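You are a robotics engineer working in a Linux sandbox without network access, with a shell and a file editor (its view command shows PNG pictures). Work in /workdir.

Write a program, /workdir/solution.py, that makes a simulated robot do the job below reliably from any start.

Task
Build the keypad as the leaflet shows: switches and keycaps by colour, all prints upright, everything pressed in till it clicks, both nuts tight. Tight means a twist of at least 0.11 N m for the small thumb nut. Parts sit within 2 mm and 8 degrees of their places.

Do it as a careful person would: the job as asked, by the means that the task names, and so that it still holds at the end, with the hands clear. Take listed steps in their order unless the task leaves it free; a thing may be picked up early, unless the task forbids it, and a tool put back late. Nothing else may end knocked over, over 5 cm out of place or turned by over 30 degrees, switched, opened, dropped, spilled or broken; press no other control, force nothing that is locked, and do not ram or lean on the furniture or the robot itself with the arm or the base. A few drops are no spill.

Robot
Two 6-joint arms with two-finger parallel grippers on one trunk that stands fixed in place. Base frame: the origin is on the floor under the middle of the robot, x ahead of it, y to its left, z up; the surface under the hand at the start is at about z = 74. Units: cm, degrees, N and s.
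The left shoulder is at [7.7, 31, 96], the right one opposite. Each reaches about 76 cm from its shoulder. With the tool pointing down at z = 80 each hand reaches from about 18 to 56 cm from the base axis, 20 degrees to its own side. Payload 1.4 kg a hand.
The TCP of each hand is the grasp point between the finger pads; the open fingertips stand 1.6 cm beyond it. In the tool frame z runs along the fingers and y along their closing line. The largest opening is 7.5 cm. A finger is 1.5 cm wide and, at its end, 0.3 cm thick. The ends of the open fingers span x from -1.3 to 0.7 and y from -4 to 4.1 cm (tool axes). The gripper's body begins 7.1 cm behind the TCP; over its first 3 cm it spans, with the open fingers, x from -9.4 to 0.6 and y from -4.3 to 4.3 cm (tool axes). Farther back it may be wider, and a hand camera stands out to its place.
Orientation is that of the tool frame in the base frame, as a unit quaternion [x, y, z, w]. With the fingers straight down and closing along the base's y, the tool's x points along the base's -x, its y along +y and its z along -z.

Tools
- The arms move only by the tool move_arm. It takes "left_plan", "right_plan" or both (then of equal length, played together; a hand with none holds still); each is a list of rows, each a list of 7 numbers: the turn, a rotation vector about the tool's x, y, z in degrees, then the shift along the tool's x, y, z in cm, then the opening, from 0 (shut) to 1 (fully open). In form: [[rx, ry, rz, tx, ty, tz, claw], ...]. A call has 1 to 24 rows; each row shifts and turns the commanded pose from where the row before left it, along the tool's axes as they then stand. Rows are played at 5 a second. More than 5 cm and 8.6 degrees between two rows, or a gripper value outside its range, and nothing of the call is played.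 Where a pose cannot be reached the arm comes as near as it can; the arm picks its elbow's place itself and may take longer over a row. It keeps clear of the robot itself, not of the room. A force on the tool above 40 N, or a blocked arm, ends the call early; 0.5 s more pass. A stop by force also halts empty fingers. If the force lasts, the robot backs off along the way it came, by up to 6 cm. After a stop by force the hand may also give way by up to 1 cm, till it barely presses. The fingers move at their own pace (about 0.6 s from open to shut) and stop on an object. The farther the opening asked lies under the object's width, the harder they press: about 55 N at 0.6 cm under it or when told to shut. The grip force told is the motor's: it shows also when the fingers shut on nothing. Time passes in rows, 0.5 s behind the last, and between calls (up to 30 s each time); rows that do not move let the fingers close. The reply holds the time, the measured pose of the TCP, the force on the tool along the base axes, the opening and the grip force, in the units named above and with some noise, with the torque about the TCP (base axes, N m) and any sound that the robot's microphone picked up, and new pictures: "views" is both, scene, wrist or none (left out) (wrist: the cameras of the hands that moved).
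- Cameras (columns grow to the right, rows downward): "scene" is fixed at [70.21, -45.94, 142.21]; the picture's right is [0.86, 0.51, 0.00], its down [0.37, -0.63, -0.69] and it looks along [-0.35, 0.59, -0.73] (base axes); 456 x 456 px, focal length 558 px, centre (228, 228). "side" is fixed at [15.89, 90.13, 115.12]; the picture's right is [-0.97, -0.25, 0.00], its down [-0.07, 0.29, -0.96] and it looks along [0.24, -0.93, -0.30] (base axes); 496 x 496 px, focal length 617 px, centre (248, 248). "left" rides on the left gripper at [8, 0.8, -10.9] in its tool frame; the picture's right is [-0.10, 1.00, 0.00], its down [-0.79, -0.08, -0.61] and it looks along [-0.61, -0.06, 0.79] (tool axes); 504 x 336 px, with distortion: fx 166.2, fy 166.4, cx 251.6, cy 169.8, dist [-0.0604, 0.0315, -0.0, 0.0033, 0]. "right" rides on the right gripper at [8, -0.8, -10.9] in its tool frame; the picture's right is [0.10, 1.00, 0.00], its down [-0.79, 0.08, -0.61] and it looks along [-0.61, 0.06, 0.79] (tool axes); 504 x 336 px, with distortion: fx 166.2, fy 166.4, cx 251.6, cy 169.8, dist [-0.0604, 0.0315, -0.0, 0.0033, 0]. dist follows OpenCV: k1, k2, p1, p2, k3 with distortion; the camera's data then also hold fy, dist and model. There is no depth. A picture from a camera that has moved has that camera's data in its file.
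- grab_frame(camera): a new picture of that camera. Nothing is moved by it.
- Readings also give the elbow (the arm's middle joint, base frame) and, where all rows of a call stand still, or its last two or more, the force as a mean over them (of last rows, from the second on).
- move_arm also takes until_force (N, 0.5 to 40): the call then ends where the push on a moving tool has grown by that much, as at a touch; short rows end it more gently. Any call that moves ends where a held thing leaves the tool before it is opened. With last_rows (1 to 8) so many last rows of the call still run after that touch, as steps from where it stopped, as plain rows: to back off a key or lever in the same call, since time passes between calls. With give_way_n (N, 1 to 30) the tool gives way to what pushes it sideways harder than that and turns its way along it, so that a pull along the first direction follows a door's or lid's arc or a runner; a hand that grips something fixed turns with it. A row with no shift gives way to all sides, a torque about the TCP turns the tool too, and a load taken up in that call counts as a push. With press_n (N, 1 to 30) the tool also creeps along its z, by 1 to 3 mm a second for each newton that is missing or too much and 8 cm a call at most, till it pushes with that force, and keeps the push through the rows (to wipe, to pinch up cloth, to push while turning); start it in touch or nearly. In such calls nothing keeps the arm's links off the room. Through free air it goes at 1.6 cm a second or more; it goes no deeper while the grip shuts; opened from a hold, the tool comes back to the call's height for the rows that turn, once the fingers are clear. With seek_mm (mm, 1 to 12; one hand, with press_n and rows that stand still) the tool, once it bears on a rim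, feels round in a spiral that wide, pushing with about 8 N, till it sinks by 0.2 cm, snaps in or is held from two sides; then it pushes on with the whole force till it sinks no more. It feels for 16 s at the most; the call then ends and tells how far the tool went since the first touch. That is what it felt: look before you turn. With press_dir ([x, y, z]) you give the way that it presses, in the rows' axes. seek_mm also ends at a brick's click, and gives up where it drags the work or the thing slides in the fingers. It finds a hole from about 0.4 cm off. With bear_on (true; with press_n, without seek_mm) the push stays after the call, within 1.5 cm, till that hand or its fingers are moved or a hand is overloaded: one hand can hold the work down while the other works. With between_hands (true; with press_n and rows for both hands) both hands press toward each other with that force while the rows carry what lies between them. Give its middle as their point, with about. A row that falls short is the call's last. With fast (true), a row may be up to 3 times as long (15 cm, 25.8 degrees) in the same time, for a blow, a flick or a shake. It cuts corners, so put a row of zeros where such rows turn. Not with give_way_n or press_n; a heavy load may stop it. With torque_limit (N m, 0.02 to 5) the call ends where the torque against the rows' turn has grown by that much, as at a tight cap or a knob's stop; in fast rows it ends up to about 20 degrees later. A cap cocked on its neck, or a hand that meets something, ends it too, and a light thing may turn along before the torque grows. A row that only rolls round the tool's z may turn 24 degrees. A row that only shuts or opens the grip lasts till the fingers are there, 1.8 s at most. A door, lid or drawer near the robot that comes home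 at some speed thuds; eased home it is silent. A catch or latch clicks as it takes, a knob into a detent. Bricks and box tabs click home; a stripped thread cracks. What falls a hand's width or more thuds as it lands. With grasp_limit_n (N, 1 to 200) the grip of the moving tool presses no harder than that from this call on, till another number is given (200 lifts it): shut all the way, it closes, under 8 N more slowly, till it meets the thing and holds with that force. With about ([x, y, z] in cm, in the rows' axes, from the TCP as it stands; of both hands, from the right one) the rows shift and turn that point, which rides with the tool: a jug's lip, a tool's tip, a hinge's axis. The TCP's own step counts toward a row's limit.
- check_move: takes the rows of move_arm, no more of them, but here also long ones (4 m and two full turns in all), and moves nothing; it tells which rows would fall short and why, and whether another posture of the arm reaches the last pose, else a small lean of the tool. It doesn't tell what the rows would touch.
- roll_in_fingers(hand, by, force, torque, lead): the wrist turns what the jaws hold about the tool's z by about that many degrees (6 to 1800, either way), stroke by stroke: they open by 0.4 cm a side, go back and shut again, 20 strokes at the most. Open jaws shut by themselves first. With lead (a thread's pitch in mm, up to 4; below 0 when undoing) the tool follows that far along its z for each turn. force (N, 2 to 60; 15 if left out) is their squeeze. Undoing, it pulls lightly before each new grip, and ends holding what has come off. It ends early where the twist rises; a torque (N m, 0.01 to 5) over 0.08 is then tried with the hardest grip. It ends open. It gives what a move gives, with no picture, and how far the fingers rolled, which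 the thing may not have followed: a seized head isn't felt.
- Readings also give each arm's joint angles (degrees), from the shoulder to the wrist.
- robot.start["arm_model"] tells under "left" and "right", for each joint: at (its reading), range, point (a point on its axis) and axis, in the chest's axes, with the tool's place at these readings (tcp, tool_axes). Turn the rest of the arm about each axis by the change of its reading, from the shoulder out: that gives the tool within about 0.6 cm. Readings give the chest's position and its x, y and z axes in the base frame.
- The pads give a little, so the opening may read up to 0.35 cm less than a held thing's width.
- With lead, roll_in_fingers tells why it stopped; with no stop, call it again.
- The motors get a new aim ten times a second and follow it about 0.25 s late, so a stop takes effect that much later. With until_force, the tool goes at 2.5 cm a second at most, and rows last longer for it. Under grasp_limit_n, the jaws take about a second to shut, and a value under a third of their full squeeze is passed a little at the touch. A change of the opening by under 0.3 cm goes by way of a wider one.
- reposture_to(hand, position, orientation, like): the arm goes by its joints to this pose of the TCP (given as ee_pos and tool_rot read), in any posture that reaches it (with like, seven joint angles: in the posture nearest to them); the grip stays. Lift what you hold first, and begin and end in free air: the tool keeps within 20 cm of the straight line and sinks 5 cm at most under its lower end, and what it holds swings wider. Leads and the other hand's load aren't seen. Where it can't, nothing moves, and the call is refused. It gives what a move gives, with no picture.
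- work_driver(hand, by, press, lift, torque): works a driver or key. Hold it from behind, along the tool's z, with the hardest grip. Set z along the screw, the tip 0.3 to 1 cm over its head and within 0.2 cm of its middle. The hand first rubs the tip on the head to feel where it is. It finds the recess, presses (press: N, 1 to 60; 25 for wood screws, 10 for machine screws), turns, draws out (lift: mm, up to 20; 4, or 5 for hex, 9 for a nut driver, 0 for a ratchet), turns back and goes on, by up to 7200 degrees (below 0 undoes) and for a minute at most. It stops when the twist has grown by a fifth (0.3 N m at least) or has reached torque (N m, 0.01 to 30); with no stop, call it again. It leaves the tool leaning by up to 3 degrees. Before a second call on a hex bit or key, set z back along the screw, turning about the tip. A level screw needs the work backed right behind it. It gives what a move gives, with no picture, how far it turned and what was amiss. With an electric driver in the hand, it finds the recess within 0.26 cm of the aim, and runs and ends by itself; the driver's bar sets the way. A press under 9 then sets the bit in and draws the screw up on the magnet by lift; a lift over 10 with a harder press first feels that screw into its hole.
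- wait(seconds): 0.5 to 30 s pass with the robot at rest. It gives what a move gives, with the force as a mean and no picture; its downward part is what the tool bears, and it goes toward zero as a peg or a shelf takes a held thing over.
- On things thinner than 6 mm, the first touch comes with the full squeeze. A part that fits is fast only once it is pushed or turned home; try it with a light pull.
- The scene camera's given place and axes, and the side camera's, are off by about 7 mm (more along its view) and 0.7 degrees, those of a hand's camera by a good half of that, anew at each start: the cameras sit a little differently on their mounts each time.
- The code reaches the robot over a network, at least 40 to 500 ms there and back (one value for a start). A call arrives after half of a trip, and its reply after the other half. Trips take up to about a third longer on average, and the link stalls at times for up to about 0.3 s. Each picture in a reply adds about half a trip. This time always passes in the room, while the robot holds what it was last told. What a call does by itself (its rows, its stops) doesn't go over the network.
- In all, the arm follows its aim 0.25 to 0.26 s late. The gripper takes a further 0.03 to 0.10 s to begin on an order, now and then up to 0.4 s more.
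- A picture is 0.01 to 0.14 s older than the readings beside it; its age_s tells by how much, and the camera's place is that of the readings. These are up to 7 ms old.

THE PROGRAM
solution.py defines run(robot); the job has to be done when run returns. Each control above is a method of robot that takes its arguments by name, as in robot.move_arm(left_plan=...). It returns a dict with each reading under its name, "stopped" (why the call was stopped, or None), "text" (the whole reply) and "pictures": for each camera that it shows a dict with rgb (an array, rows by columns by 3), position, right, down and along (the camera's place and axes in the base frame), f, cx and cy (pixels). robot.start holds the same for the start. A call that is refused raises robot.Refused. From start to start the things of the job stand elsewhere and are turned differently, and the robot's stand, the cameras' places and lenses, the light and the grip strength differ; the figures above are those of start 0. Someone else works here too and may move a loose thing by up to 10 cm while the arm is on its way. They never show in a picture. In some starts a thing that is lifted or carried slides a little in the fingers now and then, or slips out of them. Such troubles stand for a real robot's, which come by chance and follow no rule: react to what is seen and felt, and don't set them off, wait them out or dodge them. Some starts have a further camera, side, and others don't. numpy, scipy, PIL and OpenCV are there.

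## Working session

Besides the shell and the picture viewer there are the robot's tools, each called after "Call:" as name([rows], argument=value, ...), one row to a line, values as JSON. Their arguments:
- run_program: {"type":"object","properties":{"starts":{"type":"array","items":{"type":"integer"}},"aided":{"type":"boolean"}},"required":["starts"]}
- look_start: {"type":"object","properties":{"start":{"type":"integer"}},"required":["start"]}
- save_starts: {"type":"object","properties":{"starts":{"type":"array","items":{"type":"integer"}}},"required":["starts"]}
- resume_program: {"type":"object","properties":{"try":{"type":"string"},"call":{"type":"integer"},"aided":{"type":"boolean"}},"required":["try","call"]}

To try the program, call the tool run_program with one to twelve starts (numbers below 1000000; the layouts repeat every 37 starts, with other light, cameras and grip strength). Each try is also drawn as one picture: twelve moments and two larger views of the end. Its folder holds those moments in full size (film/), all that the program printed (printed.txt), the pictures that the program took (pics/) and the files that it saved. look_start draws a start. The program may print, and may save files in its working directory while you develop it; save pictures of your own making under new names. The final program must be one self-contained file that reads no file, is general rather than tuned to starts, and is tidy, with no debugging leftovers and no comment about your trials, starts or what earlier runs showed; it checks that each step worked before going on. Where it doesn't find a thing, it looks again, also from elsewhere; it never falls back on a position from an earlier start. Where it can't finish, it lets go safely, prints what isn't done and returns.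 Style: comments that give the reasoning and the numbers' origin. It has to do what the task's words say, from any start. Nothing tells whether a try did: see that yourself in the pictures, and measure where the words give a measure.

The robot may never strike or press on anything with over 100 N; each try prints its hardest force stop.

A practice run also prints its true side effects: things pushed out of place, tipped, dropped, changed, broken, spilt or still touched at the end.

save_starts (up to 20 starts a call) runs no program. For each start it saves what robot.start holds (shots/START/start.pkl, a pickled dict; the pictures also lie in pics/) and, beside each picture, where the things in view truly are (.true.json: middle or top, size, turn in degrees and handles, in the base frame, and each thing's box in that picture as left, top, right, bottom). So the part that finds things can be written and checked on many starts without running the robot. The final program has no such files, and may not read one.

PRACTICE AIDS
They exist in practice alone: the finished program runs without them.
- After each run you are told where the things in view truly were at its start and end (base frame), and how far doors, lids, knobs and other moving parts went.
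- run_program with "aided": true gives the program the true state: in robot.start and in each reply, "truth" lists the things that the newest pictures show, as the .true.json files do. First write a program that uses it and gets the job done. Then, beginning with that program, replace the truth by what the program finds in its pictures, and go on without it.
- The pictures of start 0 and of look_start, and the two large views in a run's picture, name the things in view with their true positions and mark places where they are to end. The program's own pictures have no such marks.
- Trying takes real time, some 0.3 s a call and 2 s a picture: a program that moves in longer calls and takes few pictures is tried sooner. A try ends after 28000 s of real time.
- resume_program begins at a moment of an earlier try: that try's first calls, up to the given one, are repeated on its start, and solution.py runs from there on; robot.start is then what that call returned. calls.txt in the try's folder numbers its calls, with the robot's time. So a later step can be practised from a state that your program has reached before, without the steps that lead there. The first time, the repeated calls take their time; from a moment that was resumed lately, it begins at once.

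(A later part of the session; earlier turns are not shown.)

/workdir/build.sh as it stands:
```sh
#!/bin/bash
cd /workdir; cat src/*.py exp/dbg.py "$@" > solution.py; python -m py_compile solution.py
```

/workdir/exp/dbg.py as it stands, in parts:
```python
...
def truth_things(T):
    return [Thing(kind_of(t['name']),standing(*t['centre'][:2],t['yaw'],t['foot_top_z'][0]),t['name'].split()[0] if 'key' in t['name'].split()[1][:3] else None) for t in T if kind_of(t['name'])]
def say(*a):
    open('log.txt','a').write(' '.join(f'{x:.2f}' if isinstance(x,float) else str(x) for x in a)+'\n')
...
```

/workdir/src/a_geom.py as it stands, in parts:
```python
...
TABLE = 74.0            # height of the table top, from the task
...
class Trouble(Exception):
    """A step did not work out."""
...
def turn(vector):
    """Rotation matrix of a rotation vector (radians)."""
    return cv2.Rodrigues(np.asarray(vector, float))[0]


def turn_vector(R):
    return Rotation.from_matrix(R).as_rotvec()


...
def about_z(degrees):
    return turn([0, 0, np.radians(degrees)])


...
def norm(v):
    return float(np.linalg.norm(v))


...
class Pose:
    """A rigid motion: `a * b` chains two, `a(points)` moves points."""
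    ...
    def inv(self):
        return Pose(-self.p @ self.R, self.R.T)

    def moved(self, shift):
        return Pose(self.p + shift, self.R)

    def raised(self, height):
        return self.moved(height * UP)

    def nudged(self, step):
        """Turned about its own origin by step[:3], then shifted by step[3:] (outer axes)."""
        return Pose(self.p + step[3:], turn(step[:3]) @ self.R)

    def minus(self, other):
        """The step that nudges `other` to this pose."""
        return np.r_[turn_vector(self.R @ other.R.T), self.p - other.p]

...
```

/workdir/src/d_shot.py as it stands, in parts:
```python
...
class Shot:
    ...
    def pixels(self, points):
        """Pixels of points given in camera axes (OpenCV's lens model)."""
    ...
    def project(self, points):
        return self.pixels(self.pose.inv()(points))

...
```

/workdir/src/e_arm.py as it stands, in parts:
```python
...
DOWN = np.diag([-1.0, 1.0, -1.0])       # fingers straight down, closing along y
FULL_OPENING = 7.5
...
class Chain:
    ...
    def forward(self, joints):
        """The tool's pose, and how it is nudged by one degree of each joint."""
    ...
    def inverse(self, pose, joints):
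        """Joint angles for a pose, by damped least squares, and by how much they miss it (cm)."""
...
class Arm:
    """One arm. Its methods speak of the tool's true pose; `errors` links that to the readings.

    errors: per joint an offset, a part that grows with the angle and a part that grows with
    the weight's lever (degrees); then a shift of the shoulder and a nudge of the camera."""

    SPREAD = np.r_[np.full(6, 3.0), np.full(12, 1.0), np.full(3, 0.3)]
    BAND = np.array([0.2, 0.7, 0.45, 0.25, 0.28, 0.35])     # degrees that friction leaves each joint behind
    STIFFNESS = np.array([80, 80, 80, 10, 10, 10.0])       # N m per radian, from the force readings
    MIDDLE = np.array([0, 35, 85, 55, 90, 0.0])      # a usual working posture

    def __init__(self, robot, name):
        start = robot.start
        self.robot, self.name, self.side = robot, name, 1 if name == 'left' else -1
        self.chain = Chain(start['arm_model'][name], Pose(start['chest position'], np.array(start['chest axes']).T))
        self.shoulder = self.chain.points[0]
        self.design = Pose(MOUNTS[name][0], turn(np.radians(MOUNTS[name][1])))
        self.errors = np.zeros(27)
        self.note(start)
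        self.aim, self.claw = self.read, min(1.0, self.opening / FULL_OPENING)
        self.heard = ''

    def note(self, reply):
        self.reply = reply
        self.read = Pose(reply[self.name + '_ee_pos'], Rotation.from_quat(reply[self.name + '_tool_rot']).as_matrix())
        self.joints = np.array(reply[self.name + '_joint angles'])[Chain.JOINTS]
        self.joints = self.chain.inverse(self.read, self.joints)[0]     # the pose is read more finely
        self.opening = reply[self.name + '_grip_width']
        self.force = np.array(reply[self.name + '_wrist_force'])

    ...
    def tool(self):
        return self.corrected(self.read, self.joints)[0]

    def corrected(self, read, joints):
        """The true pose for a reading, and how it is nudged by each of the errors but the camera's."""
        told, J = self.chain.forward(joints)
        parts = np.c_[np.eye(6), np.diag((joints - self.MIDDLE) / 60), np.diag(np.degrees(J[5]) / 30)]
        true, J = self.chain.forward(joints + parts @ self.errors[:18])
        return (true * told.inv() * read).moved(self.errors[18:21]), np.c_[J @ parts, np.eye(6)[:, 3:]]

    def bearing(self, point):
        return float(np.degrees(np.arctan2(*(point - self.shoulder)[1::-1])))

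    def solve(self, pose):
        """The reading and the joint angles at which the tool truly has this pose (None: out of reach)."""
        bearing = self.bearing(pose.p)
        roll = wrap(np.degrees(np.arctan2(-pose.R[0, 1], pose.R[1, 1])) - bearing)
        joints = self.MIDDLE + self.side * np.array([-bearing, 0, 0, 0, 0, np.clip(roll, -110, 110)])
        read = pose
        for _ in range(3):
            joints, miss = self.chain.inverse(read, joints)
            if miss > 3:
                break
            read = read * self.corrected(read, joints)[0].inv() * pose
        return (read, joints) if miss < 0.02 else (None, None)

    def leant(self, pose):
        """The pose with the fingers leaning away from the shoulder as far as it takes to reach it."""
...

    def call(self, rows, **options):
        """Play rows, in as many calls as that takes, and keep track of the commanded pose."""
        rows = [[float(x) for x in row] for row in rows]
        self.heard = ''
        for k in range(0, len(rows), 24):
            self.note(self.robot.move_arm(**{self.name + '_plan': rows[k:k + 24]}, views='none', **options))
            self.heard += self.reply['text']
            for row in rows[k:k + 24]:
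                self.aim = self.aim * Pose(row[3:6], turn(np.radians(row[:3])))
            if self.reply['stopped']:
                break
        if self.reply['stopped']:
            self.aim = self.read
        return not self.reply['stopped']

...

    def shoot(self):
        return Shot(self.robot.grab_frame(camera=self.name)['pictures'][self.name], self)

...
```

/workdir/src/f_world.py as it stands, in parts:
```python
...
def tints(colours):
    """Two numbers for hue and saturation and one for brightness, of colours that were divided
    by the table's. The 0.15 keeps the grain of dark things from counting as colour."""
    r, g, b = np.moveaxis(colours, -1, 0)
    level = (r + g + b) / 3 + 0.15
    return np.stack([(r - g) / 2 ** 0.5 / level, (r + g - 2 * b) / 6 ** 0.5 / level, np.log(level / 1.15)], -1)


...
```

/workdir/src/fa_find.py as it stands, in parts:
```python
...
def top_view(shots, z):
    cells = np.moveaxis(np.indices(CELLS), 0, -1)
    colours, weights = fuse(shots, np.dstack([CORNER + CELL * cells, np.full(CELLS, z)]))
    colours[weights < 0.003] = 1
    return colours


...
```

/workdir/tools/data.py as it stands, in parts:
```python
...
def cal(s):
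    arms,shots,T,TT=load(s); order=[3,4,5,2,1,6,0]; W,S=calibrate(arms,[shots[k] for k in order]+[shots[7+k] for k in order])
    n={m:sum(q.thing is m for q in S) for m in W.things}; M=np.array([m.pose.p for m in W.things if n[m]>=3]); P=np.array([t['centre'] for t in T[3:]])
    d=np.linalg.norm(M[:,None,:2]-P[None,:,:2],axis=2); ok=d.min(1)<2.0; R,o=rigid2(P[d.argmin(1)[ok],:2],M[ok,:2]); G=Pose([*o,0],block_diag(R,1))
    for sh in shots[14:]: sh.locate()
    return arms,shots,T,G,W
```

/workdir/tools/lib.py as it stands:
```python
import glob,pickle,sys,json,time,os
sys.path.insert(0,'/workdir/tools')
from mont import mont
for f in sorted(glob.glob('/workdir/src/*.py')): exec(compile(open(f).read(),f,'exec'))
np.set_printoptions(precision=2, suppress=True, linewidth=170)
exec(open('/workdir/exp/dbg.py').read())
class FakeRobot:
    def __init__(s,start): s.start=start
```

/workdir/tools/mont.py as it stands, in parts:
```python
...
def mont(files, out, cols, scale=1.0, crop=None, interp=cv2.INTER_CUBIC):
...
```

```bash
cd /workdir; ls -la v/a.png; sed -n '22,36p' runs/018_start15/log.txt | cut -c1-260
```

```text
-rw-r--r-- 1 agent agent 1925850 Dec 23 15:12 v/a.png
plate [40.92 -2.27 76.18 yaw -91.0 tilt 0.1] 0.92
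  settle  2 [ 0.06 -0.31  0.04] [0.06 0.08 0.22]
    gripped t 298.50 stop None miss [-0.07 -0.09 -0.33  0.09  0.19 -0.04] lag [-0.11  2.09  1.85 -3.38 -0.42  0.09] w 1.46 F [-0.2  0.6  9. ] T [-0.11, -0.05, 0.06] []
    twist 15.1 t 299.90 stop None miss [-0.06 -0.08 -0.33  0.09  0.19  0.66] lag [-0.19  2.11  1.82 -3.37 -0.39  0.71] w 1.46 F [-1.3  0.2  8.2] T [-0.07, -0.05, 0.1] []
    twist 14.4 t 301.40 stop None miss [-0.07 -0.07 -0.33  0.1   0.19  1.11] lag [-0.24  2.15  1.75 -3.34 -0.37  1.11] w 1.46 F [-0.8  0.9  8. ] T [-0.03, -0.06, 0.12] []
    twist 13.7 t 302.90 stop None miss [-0.07 -0.07 -0.33  0.1   0.18  1.55] lag [-0.29  2.16  1.71 -3.33 -0.34  1.51] w 1.46 F [-1.   0.1  8.1] T [0.02, -0.07, 0.12] []
    twist 13.0 t 304.40 stop None miss [-0.08 -0.07 -0.33  0.11  0.18  1.68] lag [-0.3   2.17  1.69 -3.32 -0.3   1.63] w 1.46 F [-0.4  0.2  8.7] T [-0.09, 0.03, 0.16] []
      nut [39.4, -9.6, 77.0] -141.00 0 [76.4, 77.5] base [40.9, -2.2, 75.7] -90.00
    twist 12.3 t 306.10 stop None miss [-0.08 -0.07 -0.33  0.12  0.17  1.87] lag [-0.31  2.18  1.67 -3.31 -0.27  1.8 ] w 1.46 F [ 0.2 -0.6  9.2] T [-0.04, 0.11, 0.19] []
    twist 11.6 t 307.50 stop None miss [-0.07 -0.06 -0.34  0.23  0.15  1.95] lag [-0.29  2.2   1.65 -3.28 -0.12  1.91] w 1.46 F [-1.4 -0.6  8.7] T [-0.04, 0.05, 0.19] []
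      nut [39.4, -9.6, 77.0] -142.00 0 [76.4, 77.5] base [40.9, -2.2, 75.7] -90.00
    twist 9.1 t 309.20 stop None miss [-0.07 -0.07 -0.34  0.12  0.03  2.6 ] lag [-0.38  2.31  1.45 -3.09 -0.14  2.47] w 1.46 F [-1.6  0.5  8.6] T [-0.03, -0.01, 0.29] []
    twist 6.6 t 310.70 stop None miss [-0.08 -0.07 -0.33 -0.07  0.05  2.63] lag [-0.47  2.29  1.49 -3.14 -0.23  2.42] w 1.46 F [0.3 0.4 9.4] T [0.04, 0.09, 0.26] []
      nut [39.4, -9.6, 77.0] -146.00 0 [76.4, 77.5] base [40.9, -2.2, 75.7] -90.00
    twist 4.1 t 312.40 stop None miss [-0.08 -0.07 -0.34 -0.04  0.02  2.6 ] lag [-0.46  2.3   1.46 -3.11 -0.11  2.4 ] w 1.46 F [ 0.  -0.6  8.2] T [0.07, -0.06, 0.29] []
```

View /workdir/v/a.png

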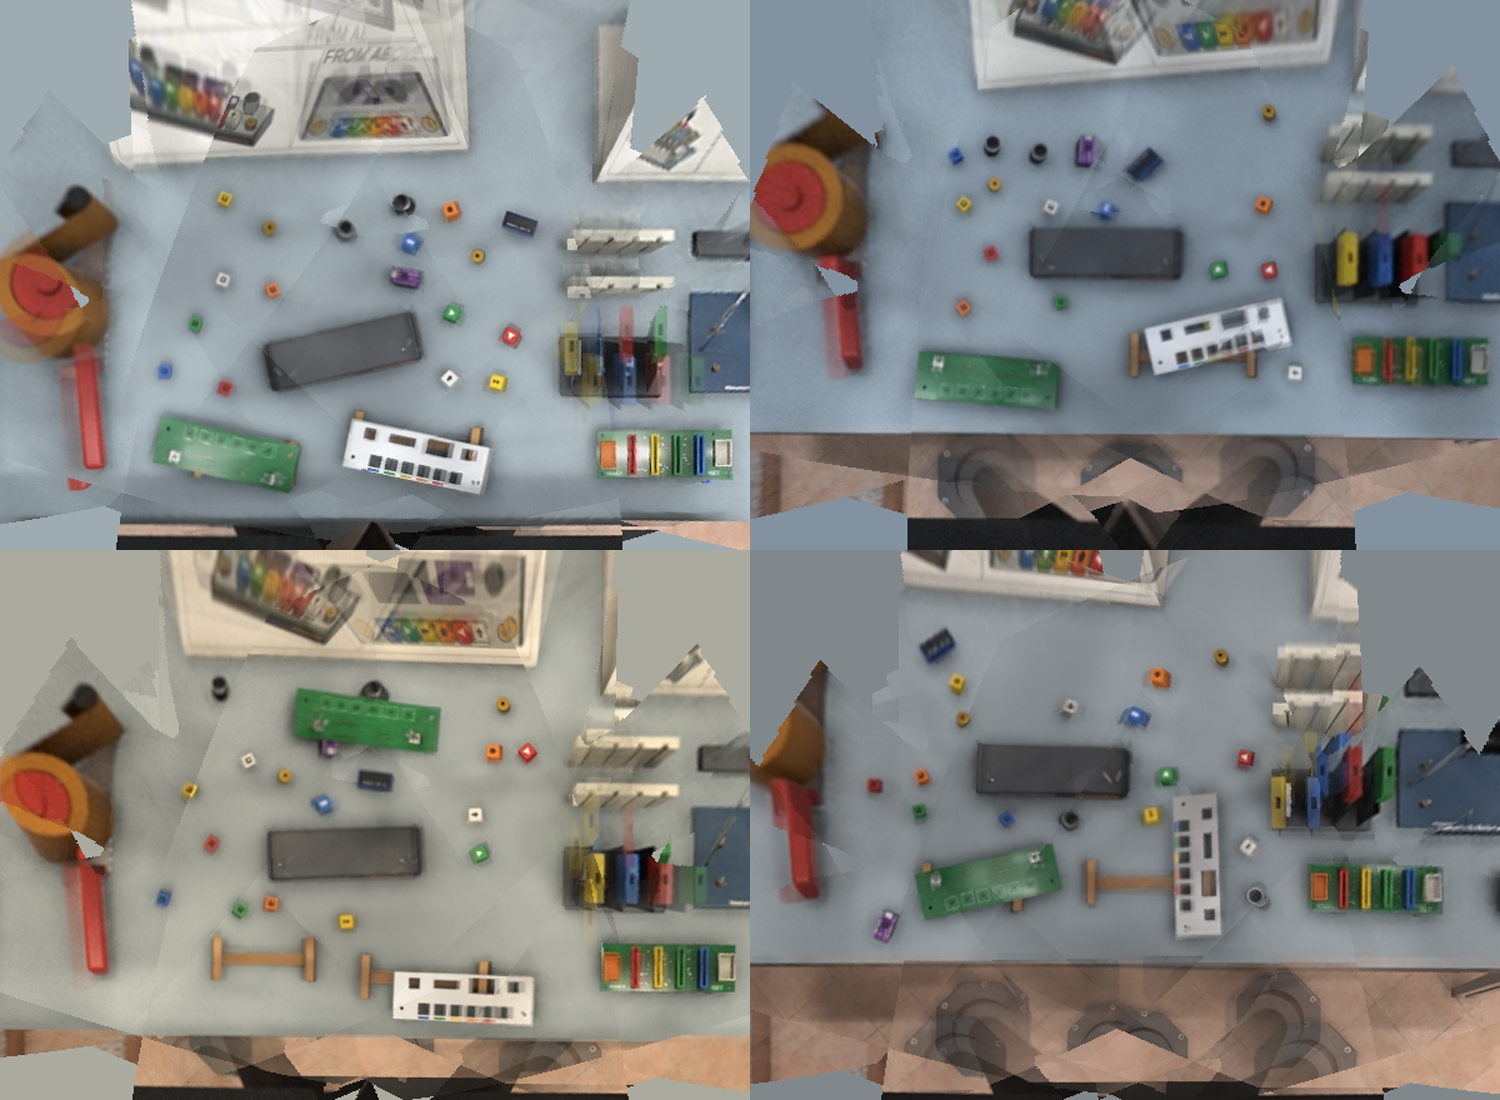

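```bash
cd /workdir; python - <<'E'
s=open('src/e_arm.py').read()
a=s.index("    def call(self, rows, **options):"); b=s.index("    def shoot(self):")
new='''    def rows_through(self, poses, scale=1.0):
        """Rows from the commanded pose through some others, and where they end. The robot rounds
        rows to hundredths, so each row also makes up for the rounding of the one before."""
        aim, rows = self.aim, []
        for pose in poses:
            start, step = aim, pose.minus(aim)
            n = int(max(1, np.ceil(max(norm(step[3:]) / 4.9, np.degrees(norm(step[:3])) / 8.4) / scale)))
            for k in range(1, n + 1):
                d = aim.inv() * start.nudged(step * k / n)
                row = np.round([*np.degrees(turn_vector(d.R)), *d.p, self.claw], 2)
                aim = aim * Pose(row[3:6], turn(np.radians(row[:3])))
                rows.append(row.tolist())
        return rows, aim

    def follow(self, poses, rest=0, **options):
        """Command a row of poses (as they are to be read), then stand still for some rows.
        Tells whether all was played; if not, the robot has set the commanded pose anew."""
        rows, self.aim = self.rows_through(poses, 3 if options.get('fast') else 1)
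        rows += [[0] * 6 + [self.claw]] * rest
        self.heard = ''
        for k in range(0, len(rows), 24):
            self.note(self.robot.move_arm(**{self.name + '_plan': rows[k:k + 24]}, views='none', **options))
            self.heard += self.reply['text']
            if self.reply['stopped'] or 'out of reach' in self.reply['text']:
                self.aim, self.astray = self.read, True
                return False
        return True

    def play(self, path, rest=0, **options):
        """Command a row of joint angles."""
        return self.follow([self.chain.forward(joints)[0] for joints in path], rest, **options)

    @property
    def command(self):
        return self.chain.inverse(self.aim, self.joints)[0]

    def glide(self, joints, rows, rest=0, **options):
        return self.play(np.linspace(self.command, joints, rows + 1)[1:], rest, **options)

    def lead(self, joints, force):
        """How far the command has to lead each joint for the tool to push straight down with a force."""
        return np.degrees(-force * np.degrees(self.chain.forward(joints)[1][5]) / 100 / self.STIFFNESS)

    def line(self, poses, pace):
        """Readings along straight lines through some true poses, `pace` cm apart at most.
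        The turn follows the joints, so the wrist never rolls past its end."""
        start, first, path = self.aim, self.command, []
        for pose in poses:
            read, joints = self.solve(pose)
            if read is None:
                raise Trouble(f'the {self.name} hand cannot reach {pose.p.round(1)}')
            swing = abs(joints - first)[[0, 5]].sum()
            n = int(max(1, np.ceil(norm(read.p - start.p) / pace), np.ceil(swing / (24 if pace > 5 else 8))))
            path += [Pose(start.p + (read.p - start.p) * k / n, self.chain.forward(first + (joints - first) * k / n)[0].R)
                     for k in range(1, n)] + [read]
            start, first = read, joints
        return path

    def move(self, *poses, opening=None, pace=4.5, rest=0):
        """Go straight through some true poses. Tells whether nothing stopped the arm."""
        if opening is not None:
            self.claw = min(1.0, opening / FULL_OPENING)
        return self.follow(self.line(poses, pace), rest, **({'fast': True} if pace > 5 else {}))

    def shift(self, step, pace=4.5, rest=0):
        """Nudge the commanded pose by a shift, or by a turn and a shift (room axes)."""
        step = np.r_[np.zeros(6 - len(step)), step]
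        n = int(max(1, np.ceil(norm(step[3:]) / pace)))
        return self.follow([self.aim.nudged(step * (k + 1) / n) for k in range(n)], rest)

    def grip(self, opening, **options):
        self.claw = min(1.0, opening / FULL_OPENING)
        self.follow([], 2, **options)

'''
s=s[:a]+new+s[b:]
s=s.replace("        self.heard = ''\n\n    def note","        self.heard, self.astray = '', False\n        self.slip = np.zeros(6)         # what the errors left unexplained in the newest picture\n\n    def note")
s=s.replace("return self.corrected(self.read, self.joints)[0]\n","return self.corrected(self.read, self.joints)[0].nudged(self.slip)\n")
s=s.replace("        read = pose\n        for _ in range(3):","        read = pose = pose.nudged(-self.slip)\n        for _ in range(3):")
s=s.replace("    BAND = np.array([0.2, 0.7, 0.45, 0.25, 0.28, 0.35])     # degrees that friction leaves each joint behind\n","")
open('src/e_arm.py','w').write(s)
E
cat > exp/q1.py <<'E'
def measure(a,tag):
    E=[];L=[]
    for s in(1,-1,1,-1):
        d=s*np.array([0.03,0.03,0.04,1.0,1.0,2.0]); a0=a.aim; a.follow([a0.nudged(d),a0.nudged(d),a0.nudged(d/2),a0],1); E.append(a.read.minus(a.aim)); L.append(a.command-a.joints)
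    m=np.mean(E,0); say(tag,'off',np.degrees(m[:3]),m[3:],'lag',np.mean(L,0),'t',a.reply['time_s']); return m
def run(robot):
    arms={n:Arm(robot,n) for n in('left','right')}; L,R=arms['left'],arms['right']
    for a in(L,R): a.move(Pose([24,a.side*38,94],DOWN),pace=9)
    a=R; measure(a,'park')
    for p in([35,-20,86],[45,-10,86],[28,-5,86]):
        P=a.leant(Pose(p,about_z(a.bearing(np.array(p))+40)@DOWN)); a.move(P,pace=9); measure(a,f'exact {p}')
    for p in([35,-20,86],[45,-10,86],[28,-5,86]):
        P=a.leant(Pose(p,about_z(a.bearing(np.array(p))+40)@DOWN)); a.move(P.raised(1),pace=9); a.shift([0.7,-0.5,0.6]); t0=a.reply['time_s']
        rep=robot.reposture_to(hand='right',position=P.p.tolist(),orientation=Rotation.from_matrix(P.R).as_quat().tolist(),like=a.reply['right_joint angles']); a.note(rep); a.aim=P
        d=a.read.minus(P); say('reposture',rep['time_s']-t0,np.degrees(d[:3]),d[3:],[l for l in rep['text'].split('\n') if not l.startswith(('left','right_','time','chest','truth'))]); measure(a,f'repost {p}')
    for p in([20,5,76],[23,5,76],[26,8,76],[30,14,76],[70,-20,80],[18,-30,76],[22,-10,76]):
        for roll in(-90,0,90):
            P=Pose(p,about_z(a.bearing(np.array(p))+roll)@DOWN)
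            try: rows=a.rows_through(a.line([P.raised(8),P],20),3)[0]
            except Trouble: rows=a.rows_through([P.raised(8),P],3)[0]
            r=robot.check_move(right_plan=rows); say(p,roll,len(rows),r['text'],list(r) if roll==0 and p[0]==20 else '')
    a.move(Pose([35,-20,86],DOWN),pace=9); a.follow([a.aim.moved([30,0,0])]); say(a.heard[:400],a.astray); a.shift([-12,0,0]); measure(a,'after reach')
E
./build.sh exp/q1.py; ls src
```

```text
a_geom.py
b_shapes.py
c_parts.py
d_shot.py
e_arm.py
f_world.py
fa_find.py
g_plan.py
```

Call:
run_program(starts=[15], aided=true)

```text
start 15: the program ran to its end; ended at 76 s after 70 calls; force stops 0; side effects: none; picture: runs/020_start15/film.png
truly, at the start (base frame, cm): keypad base middle [41.0, -2.2, 75.7], turned -90.0 degrees; keypad circuit board middle [27.7, 7.4, 76.2], turned -81.0 degrees; switch plate middle [29.3, -12.7, 75.4], turned -96.0 degrees; small thumb nut middle [56.5, 7.9, 74.5], turned -74.0 degrees; black knob middle [23.9, 18.9, 74.7], turned -78.0 degrees; small thumb nut middle [48.0, -16.8, 74.5], turned 115.0 degrees; black knob middle [54.5, -23.8, 74.7], turned -69.0 degrees; blue display module middle [56.1, -8.4, 74.6], turned 72.0 degrees; purple controller module middle [53.5, 2.7, 74.8], turned -84.0 degrees; blue key switch middle [52.5, 15.1, 74.8], turned -92.0 degrees; blue keycap middle [51.5, -5.8, 74.5], turned -174.0 degrees; green key switch middle [37.5, 11.6, 74.8], turned -26.0 degrees; green keycap middle [54.1, -13.8, 74.5], turned -106.0 degrees; yellow key switch middle [51.5, 19.4, 74.8], turned -38.0 degrees; yellow keycap middle [38.0, -14.3, 74.5], turned 73.0 degrees; orange key switch middle [47.5, -2.3, 74.8], turned -116.0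 degrees
truly, at the end (base frame, cm): keypad base middle [41.0, -2.2, 75.7], turned -90.0 degrees; keypad circuit board middle [27.7, 7.4, 76.2], turned -81.0 degrees; switch plate middle [29.3, -12.7, 75.4], turned -96.0 degrees; small thumb nut middle [56.5, 7.9, 74.5], turned -74.0 degrees; black knob middle [23.9, 18.9, 74.7], turned -78.0 degrees; small thumb nut middle [48.0, -16.8, 74.5], turned 115.0 degrees; black knob middle [54.5, -23.8, 74.7], turned -69.0 degrees; blue display module middle [56.1, -8.4, 74.6], turned 72.0 degrees; purple controller module middle [53.5, 2.7, 74.8], turned -84.0 degrees; blue key switch middle [52.5, 15.1, 74.8], turned -92.0 degrees; blue keycap middle [51.5, -5.8, 74.5], turned -174.0 degrees; green key switch middle [37.5, 11.6, 74.8], turned -26.0 degrees; green keycap middle [54.1, -13.8, 74.5], turned -106.0 degrees; yellow key switch middle [51.5, 19.4, 74.8], turned -38.0 degrees; yellow keycap middle [38.0, -14.3, 74.5], turned 73.0 degrees; orange key switch middle [47.5, -2.3, 74.8], turned -116.0 degrees
```

```bash
cd /workdir; cut -c1-330 runs/020_start15/log.txt
```

```text
park off [ 0.03 -0.    0.15] [-0.03  0.02 -0.1 ] lag [-0.02  0.05 -0.27  0.21  0.03  0.13] t 9.60
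exact [35, -20, 86] off [-0.1   0.23 -0.06] [-0.14 -0.1  -0.1 ] lag [ 0.07 -0.   -0.29  0.04  0.    0.01] t 17.50
exact [45, -10, 86] off [-0.06 -0.01 -0.16] [-0.02 -0.04  0.05] lag [ 0.02  0.07 -0.03 -0.06 -0.06 -0.14] t 25.20
exact [28, -5, 86] off [-0.5   0.27  0.06] [-0.05 -0.11 -0.28] lag [-0.01 -0.5  -0.04 -0.02 -0.09  0.05] t 33.00
reposture 1.00 [-0.34 -0.33  0.14] [ 0.21 -0.21  0.15] []
repost [35, -20, 86] off [-0.1   0.24 -0.19] [-0.14 -0.07 -0.09] lag [ 0.03 -0.02 -0.24 -0.01  0.   -0.15] t 42.50
reposture 0.90 [-0.44  0.67  0.  ] [-0.01 -0.22 -0.51] []
repost [45, -10, 86] off [-0.13  0.09 -0.06] [ 0.01 -0.02 -0.12] lag [ 0.01 -0.24  0.13 -0.03 -0.07 -0.05] t 52.20
reposture 0.90 [ 0.72 -0.74 -0.11] [0.3  0.13 0.5 ] []
repost [28, -5, 86] off [-0.42  0.31 -0.07] [-0.06 -0.22 -0.19] lag [ 0.14 -0.21 -0.23 -0.08 -0.01  0.07] t 61.80
[20, 5, 76] -90 7 every row is in reach 
[20, 5, 76] 0 4 right hand would fall short: row 3, 4 (row 3: the arm would meet the robot's body; short by 1.7 cm and 3.0 degrees; no clear posture reaches the last pose from here; it does with the tool turned by [-12.0, 28.0, 0.0] degrees about the base axes) ['stopped', 'text', 'right hand would fall short', 'truth', 'picture
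[20, 5, 76] 90 4 right hand would fall short: row 3, 4 (row 3: the arm would meet the robot's body; short by 2.8 cm and 15.0 degrees; no clear posture reaches the last pose from here) 
[23, 5, 76] -90 7 every row is in reach 
[23, 5, 76] 0 3 every row is in reach 
[23, 5, 76] 90 4 right hand would fall short: row 4 (row 4: the arm would meet the robot's body; short by 6.7 cm and 0.0 degrees; no clear posture reaches the last pose from here) 
[26, 8, 76] -90 7 every row is in reach 
[26, 8, 76] 0 3 every row is in reach 
[26, 8, 76] 90 4 right hand would fall short: row 4 (row 4: the arm would meet the robot's body; short by 5.1 cm and 0.0 degrees; no clear posture reaches the last pose from here; it does with the tool turned by [-4.0, 14.0, 0.0] degrees about the base axes) 
[30, 14, 76] -90 7 every row is in reach 
[30, 14, 76] 0 3 right hand would fall short: row 2, 3 (row 2: joint 4 at its end (1 is at the shoulder); short by 2.4 cm and 3.0 degrees; no clear posture reaches the last pose from here; it does with the tool turned by [14.0, 4.0, 0.0] degrees about the base axes) 
[30, 14, 76] 90 4 every row is in reach 
[70, -20, 80] -90 8 right hand would fall short: row 4, 5, 6, 7, 8 (row 4: joint 4 at its end (1 is at the shoulder); short by 2.2 cm and 8.0 degrees; no clear posture reaches the last pose from here) 
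[70, -20, 80] 0 5 right hand would fall short: row 3, 4, 5 (row 3: joint 4 at its end (1 is at the shoulder); short by 9.8 cm and 17.0 degrees; no clear posture reaches the last pose from here) 
[70, -20, 80] 90 5 right hand would fall short: row 3, 4, 5 (row 3: joint 4 at its end (1 is at the shoulder); short by 6.3 cm and 2.0 degrees; no clear posture reaches the last pose from here) 
[18, -30, 76] -90 9 right hand would fall short: row 7, 8, 9 (row 7: the arm would meet the robot's body; short by 2.9 cm and 19.0 degrees; no clear posture reaches the last pose from here) 
[18, -30, 76] 0 5 right hand would fall short: row 3, 4, 5 (row 3: the arm would meet the robot's body; short by 1.4 cm and 5.0 degrees; no clear posture reaches the last pose from here; it does with the tool turned by [-11.0, 11.0, 0.0] degrees about the base axes) 
[18, -30, 76] 90 4 right hand would fall short: row 3, 4 (row 3: the arm would meet the robot's body; short by 8.1 cm and 0.0 degrees; no clear posture reaches the last pose from here) 
[22, -10, 76] -90 7 every row is in reach 
[22, -10, 76] 0 3 every row is in reach 
[22, -10, 76] 90 4 right hand would fall short: row 4 (row 4: the arm would meet the robot's body; short by 8.0 cm and 1.0 degrees; no clear posture reaches the last pose from here) 
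time_s: 68.4
left_ee_pos: [24.14, 37.9, 94.25]
left_tool_rot: [0.0, 1.0, 0.004, -0.003]
left_wrist_force: [0.6, 0.0, 0.4]
left_torque: [0.03, 0.04, 0.01]
left_grip_width: 7.5
left_finger_force: 0.0
left_joint angles: [-19.0, -6.4, 0.0, 119.2, 67.3, 90.4, -19.0]
left_elbow: [5.12, 29.7, 122.2]
right_ee_pos: [51.83, -20.22, 86.1]
right_tool_rot: [0.002, 1.0, -0.007, -0.006]
right_wrist_force: [1.5,  True
after reach off [ 0.77 -0.66  0.2 ] [ 0.25 -0.05 -0.43] lag [ 0.38 -0.05 -0.83  1.7   0.58  0.59] t 76.40
```

```bash
cd /workdir
cat > src/fb_terrain.py <<'E'


# ---------------------------------------------------------------- room for the hands

class Terrain:
    """An upper bound on the height of all that stands on the table, known or not.
    A point is free when some picture shows the bare table, or a known thing, behind it."""

    STEP = 0.4
    LEVELS = TABLE + np.array([0, 0.7, 1.4, 2.2, 3, 4, 5.5, 7, 9, 11])
    TALL = TABLE + 25

    def __init__(self):
        self.cells = CORNER + self.STEP * np.moveaxis(np.indices((np.array(CELLS) * CELL / self.STEP).astype(int)), 0, -1)
        self.carved = np.full(self.cells.shape[:2], self.TALL)
        self.settle()

    def carve(self, shot, things):
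        tint = tints(cv2.blur(shot.colours, (3, 3)))
        bare = (np.hypot(tint[..., 0], tint[..., 1]) < 0.05) & (abs(tint[..., 2] + 0.15) < 0.3)
        floor = np.where(bare, TABLE, np.inf).astype(np.float32)        # per pixel: down to where its ray is free
        for corners in sorted((t.pose(c) for t in things for _, _, c in t.shape.bodies), key=lambda c: c[:, 2].max()):
            if shot.pose.inv()(corners)[:, 2].min() > 2:
                outline = cv2.convexHull(np.round(shot.project(corners)).astype(np.int32))
                cv2.fillConvexPoly(floor, outline, corners[:, 2].max())
                cv2.polylines(floor, [outline], True, corners[:, 2].max(), 3)
        floor = cv2.dilate(floor, np.ones((3, 3)))
        floor[shot.clearance < 4] = np.inf
        for z in self.LEVELS:
            doubtful = np.nonzero(self.carved > z)
            seen = shot.pose.inv()(np.c_[self.cells[doubtful], np.full(len(doubtful[0]), z)])
            u, v = np.clip(np.round(shot.pixels(seen)), 0, np.array(floor.shape[::-1]) - 1).astype(int).T
            free = (floor[v, u] <= z) & (seen[:, 2] > 2) & (np.linalg.norm(seen, axis=1) < 2.6 * (shot.pose.p[2] - z))
            self.carved[doubtful] = np.where(free, z, self.carved[doubtful])
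        self.settle()

    def settle(self):
        """Short of the table's near edge there is only the robot, which keeps clear of itself.
        Nothing is ever seen behind a leaning leaflet, so `likely` caps the bound by a slope of 58 degrees."""
        self.edge = self.cells[np.argmax(np.mean(self.carved == TABLE, 1) > 0.2), 0, 0]
        self.bound = np.where(self.cells[..., 0] < self.edge + 1.5, TABLE, self.carved)
        inward = self.STEP * ndimage.distance_transform_edt(self.bound > TABLE + 1.5)
        self.likely = np.minimum(self.bound, TABLE + 2 + 1.6 * inward)

    def depths(self, points):
        """How far each point lies under the bound, and under the likely height."""
        i, j = np.clip(np.round((points[:, :2] - CORNER) / self.STEP), 0, np.array(self.bound.shape) - 1).astype(int).T
        return self.bound[i, j] - points[:, 2], self.likely[i, j] - points[:, 2]
E
cat > tools/s12.py <<'E'
exec(open('/workdir/tools/data.py').read())
ims=[]
for s in (37,38,41,42):
    arms,shots,T,G,W=cal(s); v=top_view(shots[:14],TABLE+0.5); TT=truth_things(T)
    for t in TT: t.pose=G*t.pose
    te=Terrain(); t0=time.time()
    for sh in shots: te.carve(sh,TT)
    print(s,(time.time()-t0)/len(shots),te.edge)
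    im=(v*arms[0].table_colour).clip(0,255).astype(np.uint8)[...,::-1].copy()
    h=cv2.resize(te.bound-TABLE,(600,440),interpolation=cv2.INTER_NEAREST); c=cv2.applyColorMap((h.clip(0,12)*21).astype(np.uint8),cv2.COLORMAP_JET)
    im=np.where(h[...,None]>0,(0.45*im+0.55*c).astype(np.uint8),im)
    ims.append(im[::-1,::-1].copy())
mont(ims,'v/a.png',2,1.25)
E
OMP_NUM_THREADS=1 python tools/s12.py
```

```text
37 0.021030940507587633 15.2
38 0.022722307004426654 26.0
41 0.021321284143548263 19.2
42 0.023837867536042865 28.400000000000002
```

View /workdir/v/a.png

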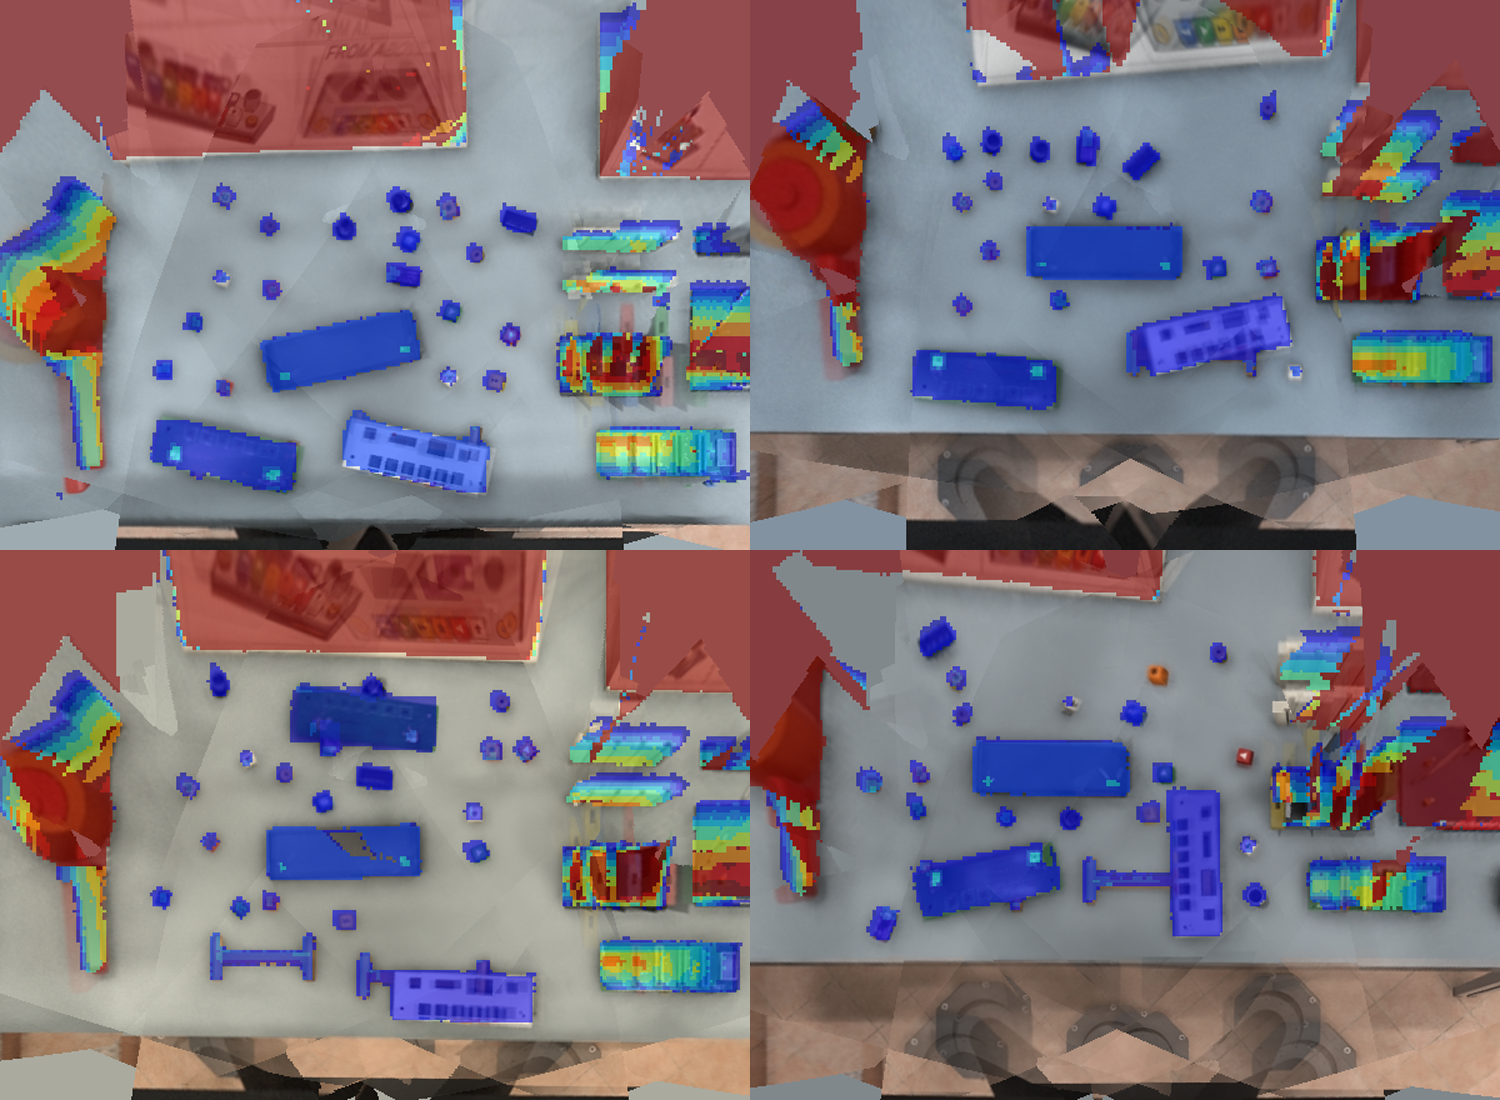

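```bash
cd /workdir; python - <<'E'
s=open('src/fb_terrain.py').read()
a=s.index("    def __init__(self):"); b=s.index("    def depths")
s=s[:a]+'''    def __init__(self):
        x, y = (np.arange(a, a + n * CELL, self.STEP) for a, n in zip(CORNER, CELLS))
        self.points = np.stack(np.meshgrid(x, y, self.LEVELS, indexing='ij'), -1).astype(np.float32)
        self.votes = np.zeros(self.points.shape[:3], np.float32)
        self.bound = self.likely = np.full(self.votes.shape[:2], TABLE + 10)

    def carve(self, shot, things):
        """Let a picture vote. Shaded white passes for the table at times, so it takes a fifth of the
        votes to free a point. What lies behind a known thing gets no vote."""
        tint = tints(cv2.blur(shot.colours, (3, 3)))
        bare = (np.hypot(tint[..., 0], tint[..., 1]) < 0.05) & (abs(tint[..., 2] + 0.15) < 0.3)
        floor = np.where(bare, TABLE, self.TALL).astype(np.float32)     # per pixel: down to where its ray is free
        for corners in sorted((t.pose(c) for t in things for _, _, c in t.shape.bodies), key=lambda c: c[:, 2].max()):
            if shot.pose.inv()(corners)[:, 2].min() > 2:
                outline = cv2.convexHull(np.round(shot.project(corners)).astype(np.int32))
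                cv2.fillConvexPoly(floor, outline, corners[:, 2].max())
                cv2.polylines(floor, [outline], True, corners[:, 2].max(), 3)
        floor = cv2.dilate(floor, np.ones((3, 3)))
        seen = (self.points - shot.pose.p.astype(np.float32)) @ shot.pose.R.astype(np.float32)
        near = (seen[..., 2] > 2) & (np.linalg.norm(seen, axis=3) < 2.6 * (shot.pose.p[2] - self.points[..., 2]))
        u, v = np.clip(np.round(shot.pixels(seen[near])), 0, np.array(floor.shape[::-1]) - 1).astype(int).T
        vote = 4.0 * (floor[v, u] <= self.points[near][:, 2] + 0.01) - (floor[v, u] == self.TALL)
        self.votes[near] += vote * (shot.clearance[v, u] > 4)
        carved = np.where(self.votes > 0, self.LEVELS, self.TALL).min(2)
        # Short of the table's near edge there is only the robot, which keeps clear of itself.
        self.edge = self.points[np.argmax(np.mean(carved == TABLE, 1) > 0.2), 0, 0, 0]
        self.bound = np.where(self.points[..., 0, 0] < self.edge + 1.5, TABLE, carved)
        # Nothing is ever seen behind the leaflet, which leans back: a slope of 58 degrees stands for it.
        inward = self.STEP * ndimage.distance_transform_edt(self.bound > TABLE + 1.5)
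        self.likely = np.minimum(self.bound, TABLE + 2 + 1.6 * inward)

'''+s[b:]
open('src/fb_terrain.py','w').write(s)
E
OMP_NUM_THREADS=1 python tools/s12.py
```

```text
37 0.033804240979646384 15.2
38 0.03191233936109041 26.0
41 0.032620718604639956 19.2
42 0.03266620635986328 28.4
```

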